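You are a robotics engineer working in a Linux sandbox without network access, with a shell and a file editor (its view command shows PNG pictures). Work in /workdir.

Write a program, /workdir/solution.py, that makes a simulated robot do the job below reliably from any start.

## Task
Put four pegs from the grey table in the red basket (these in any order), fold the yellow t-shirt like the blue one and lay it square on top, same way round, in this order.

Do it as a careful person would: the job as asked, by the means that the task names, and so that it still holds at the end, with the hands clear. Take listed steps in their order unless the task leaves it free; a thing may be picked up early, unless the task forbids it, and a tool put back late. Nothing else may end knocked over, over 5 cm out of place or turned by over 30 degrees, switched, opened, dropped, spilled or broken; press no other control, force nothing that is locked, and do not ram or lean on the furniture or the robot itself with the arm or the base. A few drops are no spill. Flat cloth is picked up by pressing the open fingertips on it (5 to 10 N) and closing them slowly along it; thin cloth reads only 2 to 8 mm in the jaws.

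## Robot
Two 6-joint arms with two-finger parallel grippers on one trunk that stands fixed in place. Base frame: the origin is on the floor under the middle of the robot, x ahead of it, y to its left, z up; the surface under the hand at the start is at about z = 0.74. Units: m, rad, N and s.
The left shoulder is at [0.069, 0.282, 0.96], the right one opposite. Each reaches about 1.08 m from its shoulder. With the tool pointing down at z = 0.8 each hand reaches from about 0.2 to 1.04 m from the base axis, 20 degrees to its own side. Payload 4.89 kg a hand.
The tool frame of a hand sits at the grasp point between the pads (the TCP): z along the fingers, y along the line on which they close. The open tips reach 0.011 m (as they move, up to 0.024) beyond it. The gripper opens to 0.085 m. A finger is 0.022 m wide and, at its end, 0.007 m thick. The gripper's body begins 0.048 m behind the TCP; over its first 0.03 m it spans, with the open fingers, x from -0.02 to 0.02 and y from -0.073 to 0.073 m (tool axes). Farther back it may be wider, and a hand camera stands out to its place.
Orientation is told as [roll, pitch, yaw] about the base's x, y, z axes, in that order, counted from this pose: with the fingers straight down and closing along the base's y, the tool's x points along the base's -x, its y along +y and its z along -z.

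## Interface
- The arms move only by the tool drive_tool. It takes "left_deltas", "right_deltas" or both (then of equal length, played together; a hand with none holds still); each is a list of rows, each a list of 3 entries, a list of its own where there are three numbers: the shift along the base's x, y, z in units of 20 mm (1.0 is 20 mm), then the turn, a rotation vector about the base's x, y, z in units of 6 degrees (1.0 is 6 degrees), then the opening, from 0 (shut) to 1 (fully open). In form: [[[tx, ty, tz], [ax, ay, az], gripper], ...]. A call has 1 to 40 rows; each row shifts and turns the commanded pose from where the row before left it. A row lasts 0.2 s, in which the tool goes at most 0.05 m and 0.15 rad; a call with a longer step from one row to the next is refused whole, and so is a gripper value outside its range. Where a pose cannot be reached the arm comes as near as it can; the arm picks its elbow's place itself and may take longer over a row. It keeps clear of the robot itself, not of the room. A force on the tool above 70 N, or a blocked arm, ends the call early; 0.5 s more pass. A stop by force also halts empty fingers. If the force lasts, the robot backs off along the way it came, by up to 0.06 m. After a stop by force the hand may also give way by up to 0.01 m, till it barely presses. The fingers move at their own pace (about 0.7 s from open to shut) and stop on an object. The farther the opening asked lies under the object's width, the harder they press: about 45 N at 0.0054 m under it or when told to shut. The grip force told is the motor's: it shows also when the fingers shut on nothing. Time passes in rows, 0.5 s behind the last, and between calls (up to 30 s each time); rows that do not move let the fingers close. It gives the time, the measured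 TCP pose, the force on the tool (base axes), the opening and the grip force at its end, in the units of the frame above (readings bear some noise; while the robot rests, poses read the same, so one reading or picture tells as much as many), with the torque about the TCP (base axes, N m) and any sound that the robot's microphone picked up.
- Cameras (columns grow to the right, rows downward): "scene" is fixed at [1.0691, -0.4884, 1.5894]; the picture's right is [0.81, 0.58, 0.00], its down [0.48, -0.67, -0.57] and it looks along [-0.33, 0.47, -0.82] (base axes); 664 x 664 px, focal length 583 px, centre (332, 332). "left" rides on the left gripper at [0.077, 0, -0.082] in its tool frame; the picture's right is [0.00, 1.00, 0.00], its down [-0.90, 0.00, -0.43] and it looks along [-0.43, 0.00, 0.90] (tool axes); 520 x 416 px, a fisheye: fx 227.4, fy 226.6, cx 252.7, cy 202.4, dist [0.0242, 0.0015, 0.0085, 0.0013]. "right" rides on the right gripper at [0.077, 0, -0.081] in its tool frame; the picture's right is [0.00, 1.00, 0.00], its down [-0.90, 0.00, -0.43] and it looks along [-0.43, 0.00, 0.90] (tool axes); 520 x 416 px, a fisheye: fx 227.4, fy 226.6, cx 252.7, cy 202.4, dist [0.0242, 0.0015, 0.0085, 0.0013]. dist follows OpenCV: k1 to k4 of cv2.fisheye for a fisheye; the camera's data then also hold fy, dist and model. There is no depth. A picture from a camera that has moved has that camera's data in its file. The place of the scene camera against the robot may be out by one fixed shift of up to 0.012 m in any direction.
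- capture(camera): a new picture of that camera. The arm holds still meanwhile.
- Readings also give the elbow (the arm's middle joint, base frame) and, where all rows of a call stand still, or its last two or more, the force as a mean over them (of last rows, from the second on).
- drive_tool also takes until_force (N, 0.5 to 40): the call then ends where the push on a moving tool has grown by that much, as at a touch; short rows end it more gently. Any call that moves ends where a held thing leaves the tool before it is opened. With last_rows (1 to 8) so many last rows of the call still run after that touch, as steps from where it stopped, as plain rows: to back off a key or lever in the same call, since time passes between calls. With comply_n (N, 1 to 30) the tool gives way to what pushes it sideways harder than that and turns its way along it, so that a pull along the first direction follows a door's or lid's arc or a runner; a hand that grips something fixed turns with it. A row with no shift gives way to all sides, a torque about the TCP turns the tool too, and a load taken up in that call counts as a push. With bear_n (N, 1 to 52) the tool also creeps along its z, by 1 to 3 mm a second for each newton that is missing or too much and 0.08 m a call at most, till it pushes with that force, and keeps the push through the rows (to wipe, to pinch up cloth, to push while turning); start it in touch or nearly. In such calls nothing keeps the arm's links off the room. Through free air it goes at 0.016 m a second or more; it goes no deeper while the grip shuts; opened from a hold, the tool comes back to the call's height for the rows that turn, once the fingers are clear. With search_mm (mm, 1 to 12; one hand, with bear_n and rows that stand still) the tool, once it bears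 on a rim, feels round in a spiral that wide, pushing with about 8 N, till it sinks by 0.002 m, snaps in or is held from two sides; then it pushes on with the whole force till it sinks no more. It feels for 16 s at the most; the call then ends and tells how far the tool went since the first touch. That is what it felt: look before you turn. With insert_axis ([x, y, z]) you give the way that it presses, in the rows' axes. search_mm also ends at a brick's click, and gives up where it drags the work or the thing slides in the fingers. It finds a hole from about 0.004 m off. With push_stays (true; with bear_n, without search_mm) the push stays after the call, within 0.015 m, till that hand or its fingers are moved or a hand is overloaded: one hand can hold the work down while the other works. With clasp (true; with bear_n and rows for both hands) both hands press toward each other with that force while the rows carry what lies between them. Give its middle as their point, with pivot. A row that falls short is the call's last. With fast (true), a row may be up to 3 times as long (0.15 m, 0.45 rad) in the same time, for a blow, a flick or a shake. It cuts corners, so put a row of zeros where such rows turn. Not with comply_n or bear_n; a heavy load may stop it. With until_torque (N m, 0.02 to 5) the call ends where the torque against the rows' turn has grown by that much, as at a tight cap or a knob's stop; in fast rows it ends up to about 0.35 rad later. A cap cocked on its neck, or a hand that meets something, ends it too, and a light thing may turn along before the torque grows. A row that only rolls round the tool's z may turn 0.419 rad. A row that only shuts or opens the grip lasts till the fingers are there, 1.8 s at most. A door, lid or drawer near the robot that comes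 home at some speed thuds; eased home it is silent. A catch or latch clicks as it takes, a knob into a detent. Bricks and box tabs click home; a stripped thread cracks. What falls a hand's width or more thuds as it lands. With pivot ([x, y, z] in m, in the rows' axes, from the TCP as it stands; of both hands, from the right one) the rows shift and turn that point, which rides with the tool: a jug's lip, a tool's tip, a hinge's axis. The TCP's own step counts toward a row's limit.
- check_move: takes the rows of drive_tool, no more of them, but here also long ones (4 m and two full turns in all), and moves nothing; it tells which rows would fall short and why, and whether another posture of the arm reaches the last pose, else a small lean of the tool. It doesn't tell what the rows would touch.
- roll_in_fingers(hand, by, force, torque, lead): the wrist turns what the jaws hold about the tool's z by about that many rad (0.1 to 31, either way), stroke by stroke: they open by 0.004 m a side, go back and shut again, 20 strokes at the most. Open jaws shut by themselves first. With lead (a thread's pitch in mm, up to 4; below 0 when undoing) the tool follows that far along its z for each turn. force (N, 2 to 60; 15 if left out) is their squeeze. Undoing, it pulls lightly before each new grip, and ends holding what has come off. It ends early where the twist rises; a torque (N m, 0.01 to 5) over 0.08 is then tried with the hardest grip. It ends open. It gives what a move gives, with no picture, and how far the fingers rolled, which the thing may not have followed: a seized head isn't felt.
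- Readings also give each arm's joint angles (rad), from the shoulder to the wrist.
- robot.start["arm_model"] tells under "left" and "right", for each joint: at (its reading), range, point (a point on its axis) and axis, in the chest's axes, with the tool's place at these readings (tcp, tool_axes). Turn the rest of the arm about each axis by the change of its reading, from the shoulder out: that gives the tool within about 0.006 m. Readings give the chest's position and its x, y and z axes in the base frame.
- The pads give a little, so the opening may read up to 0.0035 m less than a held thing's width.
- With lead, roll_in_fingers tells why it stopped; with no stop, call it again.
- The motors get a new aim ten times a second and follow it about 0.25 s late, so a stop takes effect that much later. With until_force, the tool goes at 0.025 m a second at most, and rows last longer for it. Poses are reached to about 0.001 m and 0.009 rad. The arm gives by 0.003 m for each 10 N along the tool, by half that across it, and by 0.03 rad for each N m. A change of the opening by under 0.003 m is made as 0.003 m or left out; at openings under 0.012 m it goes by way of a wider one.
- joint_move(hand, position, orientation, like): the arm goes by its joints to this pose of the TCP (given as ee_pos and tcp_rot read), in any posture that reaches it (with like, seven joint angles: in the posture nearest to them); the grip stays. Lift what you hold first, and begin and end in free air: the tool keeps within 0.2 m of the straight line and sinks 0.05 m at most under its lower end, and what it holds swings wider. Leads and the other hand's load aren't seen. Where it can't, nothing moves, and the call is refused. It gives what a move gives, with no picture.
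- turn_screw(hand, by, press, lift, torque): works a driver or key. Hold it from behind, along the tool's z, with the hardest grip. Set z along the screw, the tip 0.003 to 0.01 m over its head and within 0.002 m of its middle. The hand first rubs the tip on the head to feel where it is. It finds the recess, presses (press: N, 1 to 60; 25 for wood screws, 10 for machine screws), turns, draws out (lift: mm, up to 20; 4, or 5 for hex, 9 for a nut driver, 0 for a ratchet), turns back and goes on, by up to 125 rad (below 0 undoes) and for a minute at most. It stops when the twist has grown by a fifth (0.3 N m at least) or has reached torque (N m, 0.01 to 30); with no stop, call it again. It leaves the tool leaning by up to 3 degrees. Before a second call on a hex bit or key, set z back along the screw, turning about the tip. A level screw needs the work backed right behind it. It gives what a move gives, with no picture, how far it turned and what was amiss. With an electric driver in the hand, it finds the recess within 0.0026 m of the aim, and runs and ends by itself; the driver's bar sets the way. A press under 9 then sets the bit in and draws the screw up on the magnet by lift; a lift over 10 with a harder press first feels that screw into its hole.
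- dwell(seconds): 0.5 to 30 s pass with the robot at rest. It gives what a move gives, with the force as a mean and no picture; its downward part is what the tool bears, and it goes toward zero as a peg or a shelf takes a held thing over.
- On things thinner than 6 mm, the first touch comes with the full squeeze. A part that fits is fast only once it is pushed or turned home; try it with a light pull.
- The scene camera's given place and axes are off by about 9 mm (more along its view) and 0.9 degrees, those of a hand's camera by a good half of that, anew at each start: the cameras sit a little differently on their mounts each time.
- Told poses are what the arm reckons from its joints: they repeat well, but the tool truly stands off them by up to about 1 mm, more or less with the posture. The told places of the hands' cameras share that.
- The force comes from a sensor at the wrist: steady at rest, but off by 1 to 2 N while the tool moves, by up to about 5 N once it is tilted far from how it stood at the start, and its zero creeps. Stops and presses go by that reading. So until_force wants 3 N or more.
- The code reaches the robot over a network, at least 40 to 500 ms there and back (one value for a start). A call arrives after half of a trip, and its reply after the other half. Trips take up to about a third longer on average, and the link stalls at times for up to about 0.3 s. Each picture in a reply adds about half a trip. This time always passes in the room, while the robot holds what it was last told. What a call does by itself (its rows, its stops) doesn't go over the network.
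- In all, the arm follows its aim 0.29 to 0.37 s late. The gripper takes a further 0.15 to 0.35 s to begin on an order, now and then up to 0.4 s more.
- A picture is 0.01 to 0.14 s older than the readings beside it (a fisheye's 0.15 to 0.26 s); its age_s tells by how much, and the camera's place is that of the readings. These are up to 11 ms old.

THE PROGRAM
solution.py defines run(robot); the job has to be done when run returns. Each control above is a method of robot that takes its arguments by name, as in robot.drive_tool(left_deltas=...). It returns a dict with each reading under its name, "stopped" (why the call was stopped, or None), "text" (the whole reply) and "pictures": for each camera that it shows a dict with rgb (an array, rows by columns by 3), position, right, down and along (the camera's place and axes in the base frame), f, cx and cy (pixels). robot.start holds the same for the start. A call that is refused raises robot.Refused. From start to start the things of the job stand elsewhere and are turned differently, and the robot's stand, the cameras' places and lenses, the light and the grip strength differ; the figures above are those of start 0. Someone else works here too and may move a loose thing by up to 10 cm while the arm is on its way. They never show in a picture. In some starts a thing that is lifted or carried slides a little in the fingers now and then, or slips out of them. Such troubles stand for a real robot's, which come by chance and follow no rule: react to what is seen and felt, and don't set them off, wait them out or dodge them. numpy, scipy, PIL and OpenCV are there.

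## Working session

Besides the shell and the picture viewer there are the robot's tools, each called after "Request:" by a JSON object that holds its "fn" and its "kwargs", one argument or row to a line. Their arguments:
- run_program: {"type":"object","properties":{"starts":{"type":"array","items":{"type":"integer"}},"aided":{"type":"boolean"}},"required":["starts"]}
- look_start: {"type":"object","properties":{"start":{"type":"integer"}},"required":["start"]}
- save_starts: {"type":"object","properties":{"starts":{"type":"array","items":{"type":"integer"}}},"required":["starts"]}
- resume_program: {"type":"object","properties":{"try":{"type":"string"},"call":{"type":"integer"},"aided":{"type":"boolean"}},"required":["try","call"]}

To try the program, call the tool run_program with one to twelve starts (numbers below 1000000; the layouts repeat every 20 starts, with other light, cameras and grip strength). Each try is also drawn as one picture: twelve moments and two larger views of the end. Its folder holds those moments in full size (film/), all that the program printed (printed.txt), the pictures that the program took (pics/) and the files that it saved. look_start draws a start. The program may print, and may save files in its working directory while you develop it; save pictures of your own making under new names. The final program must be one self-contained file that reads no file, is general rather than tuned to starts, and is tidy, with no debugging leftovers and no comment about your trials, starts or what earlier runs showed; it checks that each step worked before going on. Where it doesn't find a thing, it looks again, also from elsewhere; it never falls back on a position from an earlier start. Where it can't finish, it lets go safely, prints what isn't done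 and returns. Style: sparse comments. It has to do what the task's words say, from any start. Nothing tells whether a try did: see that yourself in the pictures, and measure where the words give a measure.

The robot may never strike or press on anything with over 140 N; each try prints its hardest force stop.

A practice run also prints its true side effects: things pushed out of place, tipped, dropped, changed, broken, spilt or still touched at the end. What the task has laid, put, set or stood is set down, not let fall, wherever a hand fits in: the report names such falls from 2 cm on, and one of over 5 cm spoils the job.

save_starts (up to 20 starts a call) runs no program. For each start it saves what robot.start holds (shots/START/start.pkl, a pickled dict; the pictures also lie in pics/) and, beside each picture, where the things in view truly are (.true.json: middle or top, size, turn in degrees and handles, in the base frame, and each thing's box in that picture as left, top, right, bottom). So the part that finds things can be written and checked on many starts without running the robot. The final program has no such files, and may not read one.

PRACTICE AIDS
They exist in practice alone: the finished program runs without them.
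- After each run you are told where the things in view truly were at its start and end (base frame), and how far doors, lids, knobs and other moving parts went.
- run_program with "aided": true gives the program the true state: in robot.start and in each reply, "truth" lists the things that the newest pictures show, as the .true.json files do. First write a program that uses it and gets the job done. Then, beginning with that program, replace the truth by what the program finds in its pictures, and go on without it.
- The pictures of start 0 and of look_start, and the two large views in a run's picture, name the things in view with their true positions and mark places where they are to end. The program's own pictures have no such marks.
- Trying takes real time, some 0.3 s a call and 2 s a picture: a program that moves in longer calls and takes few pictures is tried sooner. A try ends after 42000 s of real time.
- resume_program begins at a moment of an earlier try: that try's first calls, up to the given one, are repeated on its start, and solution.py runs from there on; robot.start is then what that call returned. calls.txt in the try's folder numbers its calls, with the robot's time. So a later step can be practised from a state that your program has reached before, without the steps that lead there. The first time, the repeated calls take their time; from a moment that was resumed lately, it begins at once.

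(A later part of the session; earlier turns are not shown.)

Request:
{"fn": "run_program", "kwargs": {
  "starts": [80,81,82,83,84,85,86,87,88,89]
}}

```text
start 80: the program ran to its end; ended at 399 s after 213 calls; force stops 0; side effects: none; picture: runs/012_start80/film.png
truly, at the start (base frame, m): peg middle [0.907, 0.222, 0.748], turned -26.0 degrees; basket top [0.725, 0.27, 0.744], turned -86.0 degrees; peg middle [0.895, -0.428, 0.748], turned 24.0 degrees; peg middle [0.946, -0.297, 0.748], turned 27.0 degrees; peg middle [0.842, 0.296, 0.748], turned 11.0 degrees; yellow t-shirt middle [0.814, -0.05, 0.742], its own corners (two of the hem, then the upper outer ends) [[0.631, -0.185, 0.742], [0.632, 0.084, 0.745], [0.901, 0.159, 0.743], [0.901, -0.259, 0.743]], the middle of its top edge [0.974, -0.05, 0.742], 100% lying open; folded blue t-shirt middle [0.718, -0.367, 0.77], turned -89.0 degrees; red basket middle [0.725, 0.27, 0.765], turned -86.0 degrees; folded green t-shirt middle [0.727, -0.375, 0.75], turned -91.0 degrees; peg jaw middle [0.843, 0.308, 0.748], turned to -0.0 degrees (shut 0.0, open 17.0); peg jaw middle [0.893, -0.416, 0.748], turned to -0.0 degrees (shut 0.0, open 17.0); peg jaw middle [0.943, -0.285, 0.748], turned to -0.0 degrees (shut 0.0, open 17.0)
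truly, at the end (base frame, m): peg middle [0.756, 0.272, 0.752], turned 98.0 degrees; basket top [0.725, 0.27, 0.744], turned -86.0 degrees; peg middle [0.715, 0.269, 0.752], turned 95.0 degrees; peg middle [0.709, 0.273, 0.768], turned -90.0 degrees; yellow t-shirt middle [0.713, -0.368, 0.792], its own corners (two of the hem, then the upper outer ends) [[0.804, -0.327, 0.79], [0.8, -0.415, 0.792], [0.723, -0.334, 0.8], [0.738, -0.383, 0.787]], the middle of its top edge [0.793, -0.37, 0.786], 30% lying open; folded blue t-shirt middle [0.716, -0.366, 0.77], turned -87.0 degrees; folded green t-shirt middle [0.725, -0.374, 0.75], turned -90.0 degrees; peg jaw middle [0.72, 0.269, 0.771], turned to -0.0 degrees (shut 0.0, open 17.0); peg jaw middle [0.703, 0.271, 0.752], turned to -0.0 degrees (shut 0.0, open 17.0); red basket middle [0.725, 0.27, 0.765], turned -86.0 degrees; peg jaw middle [0.733, 0.269, 0.759], turned to -0.0 degrees (shut 0.0, open 17.0); peg jaw middle [0.744, 0.274, 0.752], turned to -0.0 degrees (shut 0.0, open 17.0)
truly, parts that move: peg jaw turns from 0 (shut) to 17 (open) degrees: -0 at the start, -0 to -0 on the way, -0 at the end; peg jaw turns from 0 (shut) to 17 (open) degrees: -0 at the start, -0 to -0 on the way, -0 at the end; peg jaw turns from 0 (shut) to 17 (open) degrees: -0 at the start, -0 to 4.6 on the way, 4.6 at the end; peg jaw turns from 0 (shut) to 17 (open) degrees: -0 at the start, -0 to -0 on the way, -0 at the end; peg jaw turns from 0 (shut) to 17 (open) degrees: 4.6 at the start, 4.6 to 4.6 on the way, 4.6 at the end; peg jaw turns from 0 (shut) to 17 (open) degrees: 4.5 at the start, 4.5 to 4.5 on the way, 4.5 at the end; peg jaw turns from 0 (shut) to 17 (open) degrees: 4.5 at the start, 4.5 to 4.5 on the way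, 4.5 at the end; peg jaw turns from 0 (shut) to 17 (open) degrees: 4.5 at the start, 4.5 to 4.5 on the way, 4.5 at the end

start 81: the program ran to its end; ended at 392 s after 223 calls; force stops 0; side effects: none; picture: runs/012_start81/film.png
truly, at the start (base frame, m): peg middle [0.973, -0.307, 0.748], turned 37.0 degrees; basket top [0.725, 0.27, 0.744], turned -86.0 degrees; peg middle [0.919, 0.324, 0.748], turned 12.0 degrees; peg middle [0.903, -0.424, 0.748], turned 0.0 degrees; peg middle [0.944, 0.188, 0.748], turned -43.0 degrees; yellow t-shirt middle [0.814, -0.05, 0.742], its own corners (two of the hem, then the upper outer ends) [[0.631, -0.185, 0.742], [0.632, 0.084, 0.745], [0.901, 0.159, 0.743], [0.901, -0.259, 0.743]], the middle of its top edge [0.974, -0.05, 0.742], 100% lying open; red basket middle [0.725, 0.27, 0.765], turned -86.0 degrees; folded blue t-shirt middle [0.718, -0.367, 0.77], turned -89.0 degrees; folded green t-shirt middle [0.727, -0.375, 0.75], turned -91.0 degrees
truly, at the end (base frame, m): peg middle [0.745, 0.27, 0.752], turned -93.0 degrees; basket top [0.725, 0.27, 0.744], turned -86.0 degrees; peg middle [0.703, 0.27, 0.752], turned -86.0 degrees; peg middle [0.731, 0.269, 0.759], turned 95.0 degrees; peg middle [0.72, 0.266, 0.771], turned 97.0 degrees; yellow t-shirt middle [0.707, -0.365, 0.792], its own corners (two of the hem, then the upper outer ends) [[0.78, -0.344, 0.789], [0.789, -0.396, 0.791], [0.72, -0.32, 0.796], [0.724, -0.4, 0.789]], the middle of its top edge [0.791, -0.358, 0.788], 27% lying open; folded blue t-shirt middle [0.713, -0.366, 0.77], turned -88.0 degrees; folded green t-shirt middle [0.722, -0.373, 0.75], turned -90.0 degrees; peg jaw middle [0.709, 0.267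, 0.769], turned to -0.0 degrees (shut 0.0, open 17.0); red basket middle [0.725, 0.27, 0.765], turned -86.0 degrees; peg jaw middle [0.715, 0.268, 0.752], turned to -0.0 degrees (shut 0.0, open 17.0); peg jaw middle [0.731, 0.271, 0.747], turned to -0.0 degrees (shut 0.0, open 17.0); peg jaw middle [0.757, 0.267, 0.752], turned to -0.0 degrees (shut 0.0, open 17.0)
truly, parts that move: peg jaw turns from 0 (shut) to 17 (open) degrees: -0 at the start, -0 to -0 on the way, -0 at the end; peg jaw turns from 0 (shut) to 17 (open) degrees: -0 at the start, -0 to -0 on the way, -0 at the end; peg jaw turns from 0 (shut) to 17 (open) degrees: -0 at the start, -0 to 5.1 on the way, 5.1 at the end; peg jaw turns from 0 (shut) to 17 (open) degrees: -0 at the start, -0 to -0 on the way, -0 at the end; peg jaw turns from 0 (shut) to 17 (open) degrees: -0 at the start, -0 to -0 on the way, -0 at the end; peg jaw turns from 0 (shut) to 17 (open) degrees: 5.3 at the start, 5.3 to 5.3 on the way, 5.3 at the end; peg jaw turns from 0 (shut) to 17 (open) degrees: 5.3 at the start, 5.3 to 5.3 on the way, 5.3 at the end; peg jaw turns from 0 (shut) to 17 (open) degrees: 5.3 at the start, 5.3 to 5.3 on the way, 5.3 at the end

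start 82: the program ran to its end; ended at 361 s after 215 calls; force stops 0; side effects: none; picture: runs/012_start82/film.png
truly, at the start (base frame, m): peg middle [0.922, -0.355, 0.748], turned -7.0 degrees; basket top [0.725, 0.27, 0.744], turned -86.0 degrees; peg middle [0.964, 0.254, 0.748], turned -3.0 degrees; peg middle [0.741, 0.143, 0.748], turned -3.0 degrees; peg middle [0.917, -0.305, 0.748], turned -10.0 degrees; yellow t-shirt middle [0.814, -0.05, 0.742], its own corners (two of the hem, then the upper outer ends) [[0.631, -0.185, 0.742], [0.632, 0.084, 0.745], [0.901, 0.159, 0.743], [0.901, -0.259, 0.743]], the middle of its top edge [0.974, -0.05, 0.742], 100% lying open; folded blue t-shirt middle [0.718, -0.367, 0.77], turned -89.0 degrees; folded green t-shirt middle [0.727, -0.375, 0.75], turned -91.0 degrees; red basket middle [0.725, 0.27, 0.765], turned -86.0 degrees; peg jaw middle [0.922, -0.295, 0.748], turned to -0.0 degrees (shut 0.0, open 17.0); peg jaw middle [0.926, -0.344, 0.748], turned to -0.0 degrees (shut 0.0, open 17.0); peg jaw middle [0.745, 0.155, 0.748], turned to -0.0 degrees (shut 0.0, open 17.0)
truly, at the end (base frame, m): peg middle [0.745, 0.271, 0.752], turned -91.0 degrees; basket top [0.725, 0.27, 0.744], turned -86.0 degrees; peg middle [0.703, 0.269, 0.752], turned -85.0 degrees; peg middle [0.732, 0.264, 0.759], turned 95.0 degrees; peg middle [0.72, 0.269, 0.771], turned 101.0 degrees; yellow t-shirt middle [0.713, -0.365, 0.792], its own corners (two of the hem, then the upper outer ends) [[0.789, -0.338, 0.79], [0.794, -0.404, 0.79], [0.75, -0.352, 0.795], [0.744, -0.375, 0.791]], the middle of its top edge [0.796, -0.356, 0.788], 30% lying open; folded blue t-shirt middle [0.715, -0.366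, 0.77], turned -87.0 degrees; folded green t-shirt middle [0.726, -0.373, 0.75], turned -90.0 degrees; peg jaw middle [0.708, 0.27, 0.769], turned to -0.0 degrees (shut 0.0, open 17.0); red basket middle [0.725, 0.27, 0.765], turned -86.0 degrees; peg jaw middle [0.715, 0.267, 0.752], turned to -0.0 degrees (shut 0.0, open 17.0); peg jaw middle [0.757, 0.268, 0.752], turned to -0.0 degrees (shut 0.0, open 17.0)
truly, parts that move: peg jaw turns from 0 (shut) to 17 (open) degrees: -0 at the start, -0 to -0 on the way, -0 at the end; peg jaw turns from 0 (shut) to 17 (open) degrees: -0 at the start, -0 to -0 on the way, -0 at the end; peg jaw turns from 0 (shut) to 17 (open) degrees: -0 at the start, -0 to -0 on the way, -0 at the end; peg jaw turns from 0 (shut) to 17 (open) degrees: -0 at the start, -0 to -0 on the way, -0 at the end; peg jaw turns from 0 (shut) to 17 (open) degrees: -0 at the start, -0 to -0 on the way, -0 at the end; peg jaw turns from 0 (shut) to 17 (open) degrees: 4.7 at the start, 4.7 to 4.7 on the way, 4.7 at the end; peg jaw turns from 0 (shut) to 17 (open) degrees: 4.8 at the start, 4.8 to 4.8 on the way, 4.8 at the end; peg jaw turns from 0 (shut) to 17 (open) degrees: 4.6 at the start, 4.6 to 4.6 on the way, 4.6 at the end

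start 83: the program ran to its end; ended at 435 s after 237 calls; force stops 0; side effects: none; picture: runs/012_start83/film.png
truly, at the start (base frame, m): peg middle [0.919, -0.319, 0.748], turned -14.0 degrees; basket top [0.725, 0.27, 0.744], turned -86.0 degrees; peg middle [0.905, -0.393, 0.748], turned -35.0 degrees; peg middle [0.866, 0.271, 0.748], turned 19.0 degrees; peg middle [0.878, 0.222, 0.748], turned -8.0 degrees; yellow t-shirt middle [0.814, -0.05, 0.742], its own corners (two of the hem, then the upper outer ends) [[0.631, -0.185, 0.742], [0.632, 0.084, 0.745], [0.901, 0.159, 0.743], [0.901, -0.259, 0.743]], the middle of its top edge [0.974, -0.05, 0.742], 100% lying open; red basket middle [0.725, 0.27, 0.765], turned -86.0 degrees; peg jaw middle [0.866, 0.283, 0.748], turned to -0.0 degrees (shut 0.0, open 17.0); peg jaw middle [0.883, 0.233, 0.748], turned to -0.0 degrees (shut 0.0, open 17.0); folded blue t-shirt middle [0.718, -0.367, 0.77], turned -89.0 degrees; folded green t-shirt middle [0.727, -0.375, 0.75], turned -91.0 degrees
truly, at the end (base frame, m): peg middle [0.749, 0.275, 0.752], turned -87.0 degrees; basket top [0.725, 0.27, 0.744], turned -86.0 degrees; peg middle [0.704, 0.272, 0.752], turned -86.0 degrees; peg middle [0.738, 0.27, 0.759], turned 96.0 degrees; peg middle [0.72, 0.271, 0.768], turned 96.0 degrees; yellow t-shirt middle [0.717, -0.364, 0.793], its own corners (two of the hem, then the upper outer ends) [[0.799, -0.351, 0.796], [0.797, -0.393, 0.789], [0.73, -0.321, 0.804], [0.738, -0.384, 0.785]], the middle of its top edge [0.796, -0.358, 0.8], 28% lying open; folded blue t-shirt middle [0.717, -0.366, 0.77], turned -88.0 degrees; folded green t-shirt middle [0.726, -0.374, 0.75], turned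 -91.0 degrees; peg jaw middle [0.708, 0.273, 0.768], turned to -0.0 degrees (shut 0.0, open 17.0); red basket middle [0.725, 0.27, 0.765], turned -86.0 degrees; peg jaw middle [0.76, 0.273, 0.752], turned to -0.0 degrees (shut 0.0, open 17.0)
truly, parts that move: peg jaw turns from 0 (shut) to 17 (open) degrees: -0 at the start, -0 to -0 on the way, -0 at the end; peg jaw turns from 0 (shut) to 17 (open) degrees: -0 at the start, -0 to -0 on the way, -0 at the end; peg jaw turns from 0 (shut) to 17 (open) degrees: -0 at the start, -0 to -0 on the way, -0 at the end; peg jaw turns from 0 (shut) to 17 (open) degrees: -0 at the start, -0 to -0 on the way, -0 at the end; peg jaw turns from 0 (shut) to 17 (open) degrees: 5.4 at the start, 5.4 to 5.4 on the way, 5.4 at the end; peg jaw turns from 0 (shut) to 17 (open) degrees: 5.4 at the start, 5.4 to 5.4 on the way, 5.4 at the end; peg jaw turns from 0 (shut) to 17 (open) degrees: 5.4 at the start, 5.4 to 5.4 on the way, 5.4 at the end; peg jaw turns from 0 (shut) to 17 (open) degrees: 5.4 at the start, 5.4 to 5.4 on the way, 5.4 at the end

start 84: the program ran to its end; ended at 437 s after 210 calls; force stops 0; side effects: none; picture: runs/012_start84/film.png
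truly, at the start (base frame, m): peg middle [0.968, -0.423, 0.748], turned -29.0 degrees; basket top [0.725, 0.27, 0.744], turned -86.0 degrees; peg middle [0.93, 0.316, 0.748], turned -3.0 degrees; peg middle [0.876, 0.206, 0.748], turned -10.0 degrees; peg middle [0.98, -0.346, 0.748], turned 6.0 degrees; yellow t-shirt middle [0.814, -0.05, 0.742], its own corners (two of the hem, then the upper outer ends) [[0.631, -0.185, 0.742], [0.632, 0.084, 0.745], [0.901, 0.159, 0.743], [0.901, -0.259, 0.743]], the middle of its top edge [0.974, -0.05, 0.742], 100% lying open; folded blue t-shirt middle [0.718, -0.367, 0.77], turned -89.0 degrees; folded green t-shirt middle [0.727, -0.375, 0.75], turned -91.0 degrees; red basket middle [0.725, 0.27, 0.765], turned -86.0 degrees; peg jaw middle [0.881, 0.216, 0.748], turned to -0.0 degrees (shut 0.0, open 17.0); peg jaw middle [0.982, -0.334, 0.748], turned to -0.0 degrees (shut 0.0, open 17.0); peg jaw middle [0.934, 0.327, 0.748], turned to -0.0 degrees (shut 0.0, open 17.0); peg jaw middle [0.977, -0.414, 0.748], turned to -0.0 degrees (shut 0.0, open 17.0)
truly, at the end (base frame, m): peg middle [0.748, 0.276, 0.752], turned -87.0 degrees; basket top [0.725, 0.27, 0.744], turned -86.0 degrees; peg middle [0.702, 0.272, 0.752], turned -86.0 degrees; peg middle [0.737, 0.27, 0.759], turned 96.0 degrees; peg middle [0.72, 0.27, 0.768], turned 95.0 degrees; yellow t-shirt middle [0.713, -0.367, 0.791], its own corners (two of the hem, then the upper outer ends) [[0.803, -0.336, 0.79], [0.794, -0.397, 0.789], [0.729, -0.331, 0.793], [0.744, -0.383, 0.786]], the middle of its top edge [0.791, -0.374, 0.788], 30% lying open; folded blue t-shirt middle [0.717, -0.366, 0.77], turned -88.0 degrees; folded green t-shirt middle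 [0.726, -0.374, 0.75], turned -91.0 degrees; peg jaw middle [0.708, 0.272, 0.768], turned to -0.0 degrees (shut 0.0, open 17.0); peg jaw middle [0.714, 0.27, 0.752], turned to -0.0 degrees (shut 0.0, open 17.0); red basket middle [0.725, 0.27, 0.765], turned -86.0 degrees; peg jaw middle [0.737, 0.273, 0.747], turned to -0.0 degrees (shut 0.0, open 17.0); peg jaw middle [0.759, 0.274, 0.752], turned to -0.0 degrees (shut 0.0, open 17.0)
truly, parts that move: peg jaw turns from 0 (shut) to 17 (open) degrees: -0 at the start, -0 to -0 on the way, -0 at the end; peg jaw turns from 0 (shut) to 17 (open) degrees: -0 at the start, -0 to -0 on the way, -0 at the end; peg jaw turns from 0 (shut) to 17 (open) degrees: -0 at the start, -0 to -0 on the way, -0 at the end; peg jaw turns from 0 (shut) to 17 (open) degrees: -0 at the start, -0 to 3.7 on the way, 3.7 at the end; peg jaw turns from 0 (shut) to 17 (open) degrees: 1.9 at the start, 1.9 to 1.9 on the way, 1.9 at the end; peg jaw turns from 0 (shut) to 17 (open) degrees: 1.8 at the start, 1.8 to 1.8 on the way, 1.8 at the end; peg jaw turns from 0 (shut) to 17 (open) degrees: 1.8 at the start, 1.8 to 1.8 on the way, 1.8 at the end; peg jaw turns from 0 (shut) to 17 (open) degrees: 1.8 at the start, 1.8 to 1.8 on the way, 1.8 at the end

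start 85: the program ran to its end; ended at 451 s after 209 calls; force stops 0; side effects: none; picture: runs/012_start85/film.png
truly, at the start (base frame, m): peg middle [0.763, -0.246, 0.748], turned 23.0 degrees; basket top [0.725, 0.27, 0.744], turned -86.0 degrees; peg middle [0.749, 0.159, 0.748], turned -12.0 degrees; peg middle [0.902, 0.298, 0.748], turned 10.0 degrees; peg middle [0.9, -0.407, 0.748], turned 32.0 degrees; yellow t-shirt middle [0.814, -0.05, 0.742], its own corners (two of the hem, then the upper outer ends) [[0.631, -0.185, 0.742], [0.632, 0.084, 0.745], [0.901, 0.159, 0.743], [0.901, -0.259, 0.743]], the middle of its top edge [0.974, -0.05, 0.742], 100% lying open; red basket middle [0.725, 0.27, 0.765], turned -86.0 degrees; peg jaw middle [0.761, -0.234, 0.748], turned to -0.0 degrees (shut 0.0, open 17.0); peg jaw middle [0.755, 0.169, 0.748], turned to -0.0 degrees (shut 0.0, open 17.0); folded blue t-shirt middle [0.715, -0.382, 0.77], turned -88.0 degrees; folded green t-shirt middle [0.724, -0.39, 0.75], turned -91.0 degrees; peg jaw middle [0.903, 0.31, 0.748], turned to -0.0 degrees (shut 0.0, open 17.0); peg jaw middle [0.897, -0.395, 0.748], turned to -0.0 degrees (shut 0.0, open 17.0)
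truly, at the end (base frame, m): peg middle [0.742, 0.271, 0.752], turned -89.0 degrees; basket top [0.725, 0.27, 0.744], turned -86.0 degrees; peg middle [0.701, 0.268, 0.752], turned -87.0 degrees; peg middle [0.73, 0.266, 0.759], turned 97.0 degrees; peg middle [0.718, 0.266, 0.771], turned 96.0 degrees; yellow t-shirt middle [0.71, -0.379, 0.793], its own corners (two of the hem, then the upper outer ends) [[0.79, -0.366, 0.789], [0.796, -0.413, 0.79], [0.717, -0.339, 0.802], [0.732, -0.401, 0.785]], the middle of its top edge [0.788, -0.375, 0.793], 29% lying open; folded blue t-shirt middle [0.715, -0.382, 0.77], turned -88.0 degrees; folded green t-shirt middle [0.724, -0.39, 0.75], turned -91.0 degrees; peg jaw middle [0.706, 0.267, 0.769], turned to -0.0 degrees (shut 0.0, open 17.0); red basket middle [0.725, 0.27, 0.765], turned -86.0 degrees; peg jaw middle [0.713, 0.266, 0.752], turned to -0.0 degrees (shut 0.0, open 17.0); peg jaw middle [0.73, 0.269, 0.747], turned to -0.0 degrees (shut 0.0, open 17.0); peg jaw middle [0.754, 0.268, 0.752], turned to -0.0 degrees (shut 0.0, open 17.0)
truly, parts that move: peg jaw turns from 0 (shut) to 17 (open) degrees: -0 at the start, -0 to -0 on the way, -0 at the end; peg jaw turns from 0 (shut) to 17 (open) degrees: -0 at the start, -0 to -0 on the way, -0 at the end; peg jaw turns from 0 (shut) to 17 (open) degrees: -0 at the start, -0 to -0 on the way, -0 at the end; peg jaw turns from 0 (shut) to 17 (open) degrees: -0 at the start, -0 to -0 on the way, -0 at the end; peg jaw turns from 0 (shut) to 17 (open) degrees: 4.5 at the start, 4.5 to 4.5 on the way, 4.5 at the end; peg jaw turns from 0 (shut) to 17 (open) degrees: 4.5 at the start, 4.5 to 4.5 on the way, 4.5 at the end; peg jaw turns from 0 (shut) to 17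 (open) degrees: 4.5 at the start, 4.5 to 4.5 on the way, 4.5 at the end; peg jaw turns from 0 (shut) to 17 (open) degrees: 4.5 at the start, 4.5 to 4.5 on the way, 4.5 at the end

start 86: the program ran to its end; ended at 368 s after 221 calls; force stops 0; side effects: none; picture: runs/012_start86/film.png
truly, at the start (base frame, m): peg middle [0.853, 0.311, 0.748], turned 28.0 degrees; basket top [0.725, 0.27, 0.744], turned -86.0 degrees; peg middle [0.98, -0.413, 0.748], turned 13.0 degrees; peg middle [0.896, 0.221, 0.748], turned -43.0 degrees; peg middle [0.947, -0.31, 0.748], turned 48.0 degrees; yellow t-shirt middle [0.814, -0.05, 0.742], its own corners (two of the hem, then the upper outer ends) [[0.631, -0.185, 0.742], [0.632, 0.084, 0.745], [0.901, 0.159, 0.743], [0.901, -0.259, 0.743]], the middle of its top edge [0.974, -0.05, 0.742], 100% lying open; red basket middle [0.725, 0.27, 0.765], turned -86.0 degrees; peg jaw middle [0.85, 0.322, 0.748], turned to -0.0 degrees (shut 0.0, open 17.0); peg jaw middle [0.906, 0.227, 0.748], turned to -0.0 degrees (shut 0.0, open 17.0)
truly, at the end (base frame, m): peg middle [0.745, 0.274, 0.752], turned -90.0 degrees; basket top [0.725, 0.27, 0.744], turned -86.0 degrees; peg middle [0.703, 0.271, 0.752], turned -84.0 degrees; peg middle [0.732, 0.271, 0.759], turned 93.0 degrees; peg middle [0.719, 0.269, 0.771], turned 102.0 degrees; yellow t-shirt middle [0.709, -0.36, 0.792], its own corners (two of the hem, then the upper outer ends) [[0.781, -0.336, 0.789], [0.791, -0.391, 0.79], [0.725, -0.32, 0.794], [0.742, -0.387, 0.787]], the middle of its top edge [0.793, -0.351, 0.788], 28% lying open; folded blue t-shirt middle [0.717, -0.366, 0.77], turned -88.0 degrees; folded green t-shirt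 middle [0.726, -0.374, 0.75], turned -91.0 degrees; peg jaw middle [0.708, 0.27, 0.77], turned to -0.0 degrees (shut 0.0, open 17.0); peg jaw middle [0.714, 0.269, 0.752], turned to -0.0 degrees (shut 0.0, open 17.0); red basket middle [0.725, 0.27, 0.765], turned -86.0 degrees; peg jaw middle [0.756, 0.27, 0.752], turned to -0.0 degrees (shut 0.0, open 17.0)
truly, parts that move: peg jaw turns from 0 (shut) to 17 (open) degrees: -0 at the start, -0 to 5 on the way, 5 at the end; peg jaw turns from 0 (shut) to 17 (open) degrees: -0 at the start, -0 to -0 on the way, -0 at the end; peg jaw turns from 0 (shut) to 17 (open) degrees: -0 at the start, -0 to -0 on the way, -0 at the end; peg jaw turns from 0 (shut) to 17 (open) degrees: -0 at the start, -0 to -0 on the way, -0 at the end; peg jaw turns from 0 (shut) to 17 (open) degrees: -0 at the start, -0 to -0 on the way, -0 at the end; peg jaw turns from 0 (shut) to 17 (open) degrees: 5 at the start, 5 to 5 on the way, 5 at the end; peg jaw turns from 0 (shut) to 17 (open) degrees: 5 at the start, 5 to 5 on the way, 5 at the end; peg jaw turns from 0 (shut) to 17 (open) degrees: 5.1 at the start, 5.1 to 5.1 on the way, 5.1 at the end

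start 87: the program ran to its end; ended at 419 s after 216 calls; force stops 0; side effects: none; picture: runs/012_start87/film.png
truly, at the start (base frame, m): peg middle [0.765, -0.223, 0.748], turned 44.0 degrees; basket top [0.725, 0.27, 0.744], turned -86.0 degrees; peg middle [0.95, -0.42, 0.748], turned -39.0 degrees; peg middle [0.915, 0.3, 0.748], turned -2.0 degrees; peg middle [0.954, 0.216, 0.748], turned -11.0 degrees; yellow t-shirt middle [0.814, -0.05, 0.742], its own corners (two of the hem, then the upper outer ends) [[0.631, -0.185, 0.742], [0.632, 0.084, 0.745], [0.901, 0.159, 0.743], [0.901, -0.259, 0.743]], the middle of its top edge [0.974, -0.05, 0.742], 100% lying open; red basket middle [0.725, 0.27, 0.765], turned -86.0 degrees; peg jaw middle [0.918, 0.312, 0.748], turned to -0.0 degrees (shut 0.0, open 17.0); peg jaw middle [0.959, 0.227, 0.748], turned to -0.0 degrees (shut 0.0, open 17.0); peg jaw middle [0.759, -0.212, 0.748], turned to -0.0 degrees (shut 0.0, open 17.0); folded blue t-shirt middle [0.717, -0.388, 0.77], turned -90.0 degrees; folded green t-shirt middle [0.726, -0.397, 0.75], turned -92.0 degrees
truly, at the end (base frame, m): peg middle [0.745, 0.273, 0.752], turned -90.0 degrees; basket top [0.725, 0.27, 0.744], turned -86.0 degrees; peg middle [0.702, 0.271, 0.752], turned -89.0 degrees; peg middle [0.727, 0.267, 0.759], turned 91.0 degrees; peg middle [0.719, 0.265, 0.771], turned 98.0 degrees; yellow t-shirt middle [0.711, -0.385, 0.792], its own corners (two of the hem, then the upper outer ends) [[0.802, -0.36, 0.791], [0.801, -0.425, 0.791], [0.722, -0.341, 0.796], [0.705, -0.382, 0.785]], the middle of its top edge [0.787, -0.378, 0.786], 29% lying open; folded blue t-shirt middle [0.716, -0.388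, 0.77], turned -89.0 degrees; folded green t-shirt middle [0.725, -0.397, 0.75], turned -92.0 degrees; peg jaw middle [0.707, 0.267, 0.77], turned to -0.0 degrees (shut 0.0, open 17.0); peg jaw middle [0.713, 0.268, 0.752], turned to -0.0 degrees (shut 0.0, open 17.0); red basket middle [0.725, 0.27, 0.765], turned -86.0 degrees; peg jaw middle [0.727, 0.27, 0.747], turned to -0.0 degrees (shut 0.0, open 17.0); peg jaw middle [0.757, 0.27, 0.752], turned to -0.0 degrees (shut 0.0, open 17.0)
truly, parts that move: peg jaw turns from 0 (shut) to 17 (open) degrees: -0 at the start, -0 to -0 on the way, -0 at the end; peg jaw turns from 0 (shut) to 17 (open) degrees: -0 at the start, -0 to 5.4 on the way, 5.4 at the end; peg jaw turns from 0 (shut) to 17 (open) degrees: -0 at the start, -0 to -0 on the way, -0 at the end; peg jaw turns from 0 (shut) to 17 (open) degrees: -0 at the start, -0 to -0 on the way, -0 at the end; peg jaw turns from 0 (shut) to 17 (open) degrees: -0 at the start, -0 to -0 on the way, -0 at the end; peg jaw turns from 0 (shut) to 17 (open) degrees: 3.7 at the start, 3.7 to 3.7 on the way, 3.7 at the end; peg jaw turns from 0 (shut) to 17 (open) degrees: 3.7 at the start, 3.7 to 3.7 on the way, 3.7 at the end; peg jaw turns from 0 (shut) to 17 (open) degrees: 3.4 at the start, 3.4 to 3.4 on the way, 3.4 at the end

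start 88: the program ran to its end; ended at 427 s after 227 calls; force stops 0; side effects: none; picture: runs/012_start88/film.png
truly, at the start (base frame, m): peg middle [0.897, 0.217, 0.748], turned -3.0 degrees; basket top [0.725, 0.27, 0.744], turned -86.0 degrees; peg middle [0.96, -0.334, 0.748], turned -14.0 degrees; peg middle [0.944, -0.384, 0.748], turned -2.0 degrees; peg middle [0.867, 0.275, 0.748], turned -21.0 degrees; yellow t-shirt middle [0.814, -0.05, 0.742], its own corners (two of the hem, then the upper outer ends) [[0.631, -0.185, 0.742], [0.632, 0.084, 0.745], [0.901, 0.159, 0.743], [0.901, -0.259, 0.743]], the middle of its top edge [0.974, -0.05, 0.742], 100% lying open; folded blue t-shirt middle [0.718, -0.367, 0.77], turned -89.0 degrees; red basket middle [0.725, 0.27, 0.765], turned -86.0 degrees; folded green t-shirt middle [0.727, -0.375, 0.75], turned -91.0 degrees; peg jaw middle [0.875, 0.284, 0.748], turned to -0.0 degrees (shut 0.0, open 17.0); peg jaw middle [0.948, -0.372, 0.748], turned to -0.0 degrees (shut 0.0, open 17.0); peg jaw middle [0.967, -0.324, 0.748], turned to -0.0 degrees (shut 0.0, open 17.0)
truly, at the end (base frame, m): peg middle [0.744, 0.277, 0.752], turned -89.0 degrees; basket top [0.725, 0.27, 0.744], turned -86.0 degrees; peg middle [0.703, 0.271, 0.752], turned -85.0 degrees; peg middle [0.729, 0.267, 0.759], turned 95.0 degrees; peg middle [0.719, 0.268, 0.771], turned 98.0 degrees; yellow t-shirt middle [0.712, -0.366, 0.792], its own corners (two of the hem, then the upper outer ends) [[0.8, -0.341, 0.79], [0.799, -0.401, 0.79], [0.725, -0.345, 0.799], [0.73, -0.357, 0.785]], the middle of its top edge [0.781, -0.361, 0.786], 30% lying open; folded blue t-shirt middle [0.716, -0.367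, 0.77], turned -88.0 degrees; folded green t-shirt middle [0.725, -0.374, 0.75], turned -91.0 degrees; peg jaw middle [0.708, 0.269, 0.769], turned to -0.0 degrees (shut 0.0, open 17.0); peg jaw middle [0.715, 0.269, 0.752], turned to -0.0 degrees (shut 0.0, open 17.0); red basket middle [0.725, 0.27, 0.765], turned -86.0 degrees; peg jaw middle [0.729, 0.27, 0.747], turned to -0.0 degrees (shut 0.0, open 17.0); peg jaw middle [0.756, 0.274, 0.752], turned to -0.0 degrees (shut 0.0, open 17.0)
truly, parts that move: peg jaw turns from 0 (shut) to 17 (open) degrees: -0 at the start, -0 to -0 on the way, -0 at the end; peg jaw turns from 0 (shut) to 17 (open) degrees: -0 at the start, -0 to 5 on the way, 5 at the end; peg jaw turns from 0 (shut) to 17 (open) degrees: -0 at the start, -0 to 4.6 on the way, 4.6 at the end; peg jaw turns from 0 (shut) to 17 (open) degrees: -0 at the start, -0 to -0 on the way, -0 at the end; peg jaw turns from 0 (shut) to 17 (open) degrees: -0 at the start, -0 to -0 on the way, -0 at the end; peg jaw turns from 0 (shut) to 17 (open) degrees: 4.2 at the start, 4.2 to 4.2 on the way, 4.2 at the end; peg jaw turns from 0 (shut) to 17 (open) degrees: 4.2 at the start, 4.2 to 4.2 on the way, 4.2 at the end; peg jaw turns from 0 (shut) to 17 (open) degrees: 3.9 at the start, 3.9 to 3.9 on the way, 3.9 at the end

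start 89: the program ran to its end; ended at 431 s after 231 calls; force stops 0; side effects: none; picture: runs/012_start89/film.png
truly, at the start (base frame, m): peg middle [0.907, -0.445, 0.748], turned -39.0 degrees; basket top [0.725, 0.27, 0.744], turned -86.0 degrees; peg middle [0.897, -0.311, 0.748], turned 44.0 degrees; peg middle [0.93, 0.217, 0.748], turned 30.0 degrees; peg middle [0.778, 0.165, 0.748], turned -9.0 degrees; yellow t-shirt middle [0.814, -0.05, 0.742], its own corners (two of the hem, then the upper outer ends) [[0.631, -0.185, 0.742], [0.632, 0.084, 0.745], [0.901, 0.159, 0.743], [0.901, -0.259, 0.743]], the middle of its top edge [0.974, -0.05, 0.742], 100% lying open; red basket middle [0.725, 0.27, 0.765], turned -86.0 degrees; folded blue t-shirt middle [0.718, -0.367, 0.77], turned -89.0 degrees; folded green t-shirt middle [0.727, -0.375, 0.75], turned -91.0 degrees; peg jaw middle [0.783, 0.176, 0.748], turned to -0.0 degrees (shut 0.0, open 17.0); peg jaw middle [0.927, 0.228, 0.748], turned to -0.0 degrees (shut 0.0, open 17.0); peg jaw middle [0.891, -0.3, 0.748], turned to -0.0 degrees (shut 0.0, open 17.0); peg jaw middle [0.917, -0.438, 0.748], turned to -0.0 degrees (shut 0.0, open 17.0)
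truly, at the end (base frame, m): peg middle [0.744, 0.27, 0.752], turned -90.0 degrees; basket top [0.725, 0.27, 0.744], turned -86.0 degrees; peg middle [0.702, 0.269, 0.752], turned -87.0 degrees; peg middle [0.73, 0.266, 0.759], turned 98.0 degrees; peg middle [0.718, 0.265, 0.771], turned 97.0 degrees; yellow t-shirt middle [0.718, -0.369, 0.792], its own corners (two of the hem, then the upper outer ends) [[0.801, -0.338, 0.791], [0.803, -0.403, 0.792], [0.753, -0.353, 0.79], [0.75, -0.383, 0.785]], the middle of its top edge [0.788, -0.368, 0.786], 30% lying open; folded blue t-shirt middle [0.715, -0.366, 0.77], turned -87.0 degrees; folded green t-shirt middle [0.725, -0.373, 0.75], turned -90.0 degrees; peg jaw middle [0.706, 0.266, 0.769], turned to -0.0 degrees (shut 0.0, open 17.0); red basket middle [0.725, 0.27, 0.765], turned -86.0 degrees; peg jaw middle [0.713, 0.266, 0.752], turned to -0.0 degrees (shut 0.0, open 17.0); peg jaw middle [0.756, 0.267, 0.752], turned to -0.0 degrees (shut 0.0, open 17.0)
truly, parts that move: peg jaw turns from 0 (shut) to 17 (open) degrees: -0 at the start, -0 to -0 on the way, -0 at the end; peg jaw turns from 0 (shut) to 17 (open) degrees: -0 at the start, -0 to -0 on the way, -0 at the end; peg jaw turns from 0 (shut) to 17 (open) degrees: -0 at the start, -0 to -0 on the way, -0 at the end; peg jaw turns from 0 (shut) to 17 (open) degrees: -0 at the start, -0 to -0 on the way, -0 at the end; peg jaw turns from 0 (shut) to 17 (open) degrees: 5.1 at the start, 5.1 to 5.1 on the way, 5.1 at the end; peg jaw turns from 0 (shut) to 17 (open) degrees: 5.1 at the start, 5.1 to 5.1 on the way, 5.1 at the end; peg jaw turns from 0 (shut) to 17 (open) degrees: 5.1 at the start, 5.1 to 5.1 on the way, 5.1 at the end; peg jaw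 turns from 0 (shut) to 17 (open) degrees: 5.1 at the start, 5.1 to 5.1 on the way, 5.1 at the end
```

```bash
cd /workdir && for s in 80 81 82 83 84 85 86 87 88 89; do echo == $s $(cat runs/012_start$s/printed.txt | head -3); grep -E "odd|RESULT|in place: \('blue|half" runs/012_start$s/log.txt | sed 's/|.*//' | cut -c8-200; done; PER=3 H=270 python3 dev/res.py 012 80,81,82,83,84,85,86,87,88,89
```

```text
== 80
half: (([ 0.7937, -0.0498]), -0.8504, 0.6304, 0.9795, [(0.079, 0.08), (0.081, 0.08), (0.081, 0.079), (0.08, 0.077), (0.077, 0.078)]) 
in place: ('blue', 11691, 0) 
RESULT: (([-0.0036, 0.0116, 0.0086, 0.0084]), ([ 0.0051, -0.0019]), ([0.1642, 0.1692]), -0.9203, 0.9508) 
== 81
half: (([ 0.7912, -0.0495]), -0.1071, 0.6291, 0.9739, [(0.073, 0.075), (0.077, 0.079), (0.078, 0.08), (0.077, 0.077), (0.075, 0.075)]) 
in place: ('blue', 12316, 0) 
RESULT: (([-0.0003, 0.0028, 0.0012, 0.01 ]), ([-0.0008, 0.0029]), ([0.1607, 0.1634]), 1.5494, 0.9469) 
== 82
odd: {'left hand out of reach, approached as far as the arm can': 'row 13 (row 13: joint 3 at its end (1 is at the shoulder); short by 0.005 m and 0.0 rad)'} 
half: (([ 0.794 , -0.0483]), 0.0481, 0.6299, 0.9789, [(0.08, 0.079), (0.081, 0.081), (0.082, 0.08), (0.082, 0.08), (0.079, 0.08)]) 
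in place: ('blue', 11842, 0) 
RESULT: (([0.0007, 0.0065, 0.006 , 0.0174]), ([0.0007, 0.0037]), ([0.1659, 0.1748]), 2.6725, 0.9256) 
== 83
half: (([ 0.7925, -0.0491]), -0.5838, 0.6285, 0.9786, [(0.079, 0.081), (0.081, 0.08), (0.081, 0.078), (0.078, 0.075), (0.075, 0.073)]) 
in place: ('blue', 12647, 0) 
RESULT: (([-0.0069, 0.0015, 0.0089, 0.0144]), ([0.0077, 0.0048]), ([0.1647, 0.1648]), 1.9085, 0.9456) 
== 84
half: (([ 0.7917, -0.0489]), -1.0430, 0.6275, 0.9764, [(0.079, 0.078), (0.08, 0.08), (0.082, 0.081), (0.081, 0.079), (0.078, 0.079)]) 
in place: ('blue', 13024, 0) 
RESULT: (([-0.0019, 0.009 , 0.0081, 0.0116]), ([0.0044, 0.0013]), ([0.1671, 0.1684]), -0.9773, 0.9308) 
== 85
half: (([ 0.7942, -0.0504]), -0.2309, 0.6295, 0.9794, [(0.079, 0.079), (0.08, 0.079), (0.08, 0.078), (0.078, 0.076), (0.075, 0.073)]) 
in place: ('blue', 12388, 0) 
RESULT: (([-0.0025, 0.0068, 0.0053, 0.0113]), ([0.004 , 0.0022]), ([0.1624, 0.1642]), -0.2331, 0.9355) 
== 86
half: (([ 0.7919, -0.0473]), -0.9585, 0.6280, 0.9770, [(0.075, 0.076), (0.077, 0.077), (0.078, 0.077), (0.078, 0.077), (0.076, 0.075)]) 
in place: ('blue', 12271, 0) 
RESULT: (([ 0.0012, -0.0037, 0.0034, 0.0186]), ([-0.0012, 0.0089]), ([0.1626, 0.1634]), 3.6158, 0.9153) 
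== 87
half: (([ 0.7902, -0.0496]), 0.4319, 0.6270, 0.9759, [(0.071, 0.077), (0.079, 0.078), (0.079, 0.077), (0.078, 0.076), (0.075, 0.075)]) 
in place: ('blue', 13443, 0) 
RESULT: (([-0.0014, 0.0056, 0.0075, 0.0072]), ([0.0042, 0.0016]), ([0.1677, 0.1613]), -0.9811, 0.9401) 
== 88
half: (([ 0.7954, -0.0471]), 0.5658, 0.6316, 0.9797, [(0.079, 0.079), (0.079, 0.081), (0.08, 0.081), (0.079, 0.08), (0.075, 0.078)]) 
in place: ('blue', 12137, 0) 
RESULT: (([-0.0057, 0.0052, 0.0089, 0.0114]), ([0.0073, 0.0014]), ([0.1661, 0.1662]), 2.0640, 0.9625) 
RESULT: (([-0.0001, 0.0055, 0.0085, 0.0058]), ([ 0.0045, -0.0001]), ([0.1702, 0.1632]), 0.5066, 0.9753) 
== 89
half: (([ 0.7921, -0.0506]), 0.0681, 0.6281, 0.9770, [(0.078, 0.079), (0.08, 0.079), (0.08, 0.078), (0.079, 0.077), (0.077, 0.077)]) 
in place: ('blue', 13415, 0) 
RESULT: (([-0.0107, 0.0042, 0.013 , 0.0205]), ([0.0103, 0.0043]), ([0.1623, 0.1705]), 3.3286, 0.9053) 
RESULT: (([-0.0024, 0.0104, 0.0069, 0.01 ]), ([ 0.0055, -0.001 ]), ([0.1655, 0.1674]), 0.2369, 0.9246) 
```

View /workdir/pics/a.png

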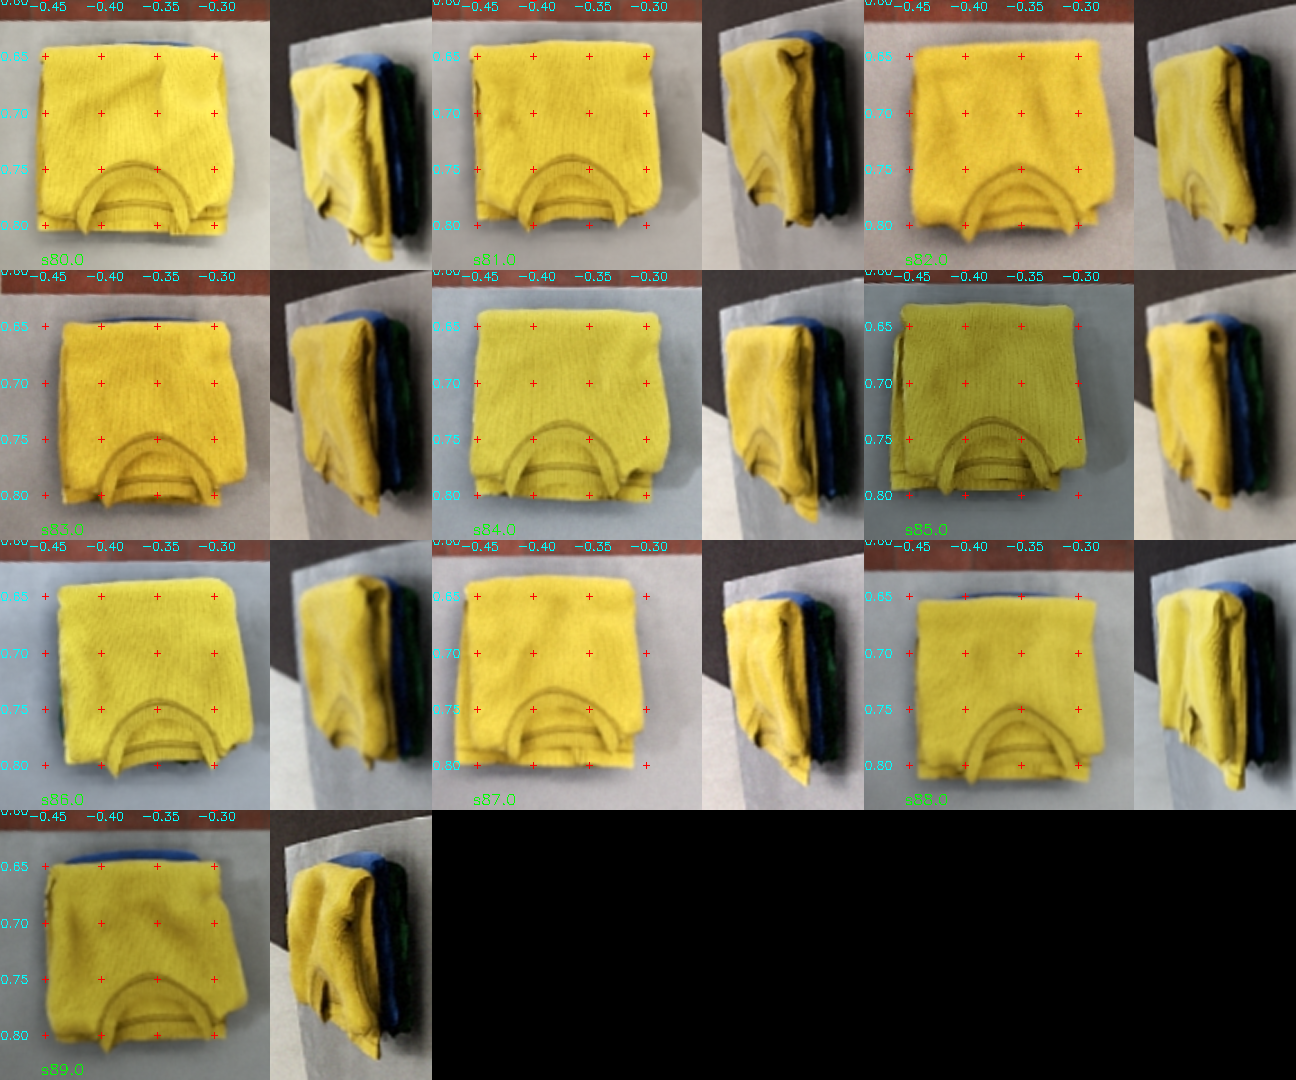

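```bash
cd /workdir && K=1.15 PER=5 python3 dev/stage.py 012 80,81,82,83,84,85,86,87,88,89 3,4; for s in 80 81 82 83 84 85 86 87 88 89; do echo == $s; grep -E "bundle|swivelled" runs/012_start$s/log.txt | sed 's/|.*//' | cut -c8-200 | sed -n '2,3p;5p'; done
```

```text
== 80
bundle: (([ 0.7131, -0.0466]), 178.5828, ([-0.2692, -0.0269, -1.1377]), 0.1611, 0.1643) 
swivelled: (88.5828, -183.4222) 
bundle: (([ 0.7293, -0.0385]), 8.7603, ([ 3.6741, -0.6264, -1.1571]), 0.1619, 0.1675) 
== 81
bundle: (([ 0.7047, -0.0504]), 179.7946, ([-1.8335, 1.8286, -0.6112]), 0.1647, 0.1556) 
swivelled: (89.7946, -184.6742) 
bundle: (([ 0.7201, -0.0491]), 4.1246, ([ 0.184 , 0.0379, -0.1047]), 0.1652, 0.1606) 
== 82
bundle: (([ 0.713 , -0.0471]), 179.6377, ([-1.792 , 2.3473, 0.5901]), 0.1513, 0.1641) 
swivelled: (89.6377, -184.5877) 
bundle: (([ 0.743 , -0.0498]), 1.8947, ([-0.0758, 2.6891, 0.9749]), 0.1711, 0.1647) 
== 83
bundle: (([ 0.7086, -0.0489]), 179.9236, ([ 1.2987, -0.7639, -0.7639]), 0.1684, 0.1593) 
swivelled: (89.9236, -185.0503) 
bundle: (([ 0.7279, -0.0457]), 2.4108, ([-0.0473, -0.3618, -0.5372]), 0.1676, 0.1607) 
== 84
bundle: (([ 0.7111, -0.0472]), 179.2488, ([0.2699, 1.3375, 2.1678]), 0.1667, 0.1620) 
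swivelled: (89.2488, -184.0003) 
bundle: (([ 0.7284, -0.0371]), 6.5598, ([0.442 , 0.2021, 0.5699]), 0.1670, 0.1613) 
== 85
bundle: (([ 0.7104, -0.0481]), 179.9614, ([ 0.4584, -1.8726, 1.2987]), 0.1663, 0.1613) 
swivelled: (89.9614, -184.3511) 
bundle: (([ 0.7293, -0.0424]), 6.8618, ([ 1.0749, -0.4832, 0.9733]), 0.1664, 0.1605) 
== 86
bundle: (([ 0.7029, -0.0456]), 179.1685, ([ 0.5603, 3.836 , -0.0189]), 0.1693, 0.1555) 
swivelled: (89.1685, -184.2265) 
bundle: (([ 0.7203, -0.0439]), 0.5044, ([ 1.8188, -0.5348, 0.2292]), 0.1698, 0.1559) 
== 87
bundle: (([ 0.7115, -0.0471]), 179.9966, ([1.1645, 0.4206, 0.5534]), 0.1577, 0.1583) 
swivelled: (89.9966, -185.5382) 
bundle: (([ 0.7288, -0.0396]), 5.1464, ([ 1.3454, -1.0144, 1.6545]), 0.1606, 0.1581) 
== 88
bundle: (([ 0.7096, -0.0488]), -179.2869, ([-0.3056, 2.8266, -0.382 ]), 0.1662, 0.1622) 
swivelled: (90.7130, -185.8589) 
bundle: (([ 0.7278, -0.0451]), 2.2214, ([-0.767 , 2.1187, -0.057 ]), 0.1668, 0.1630) 
== 89
bundle: (([ 0.7042, -0.0506]), -178.1879, ([-0.3145, 1.1197, -0.2098]), 0.1715, 0.1590) 
swivelled: (91.8120, -186.2580) 
bundle: (([ 0.7207, -0.0483]), 0.7097, ([1.2223, 0.3722, 0.5348]), 0.1709, 0.1592) 
```

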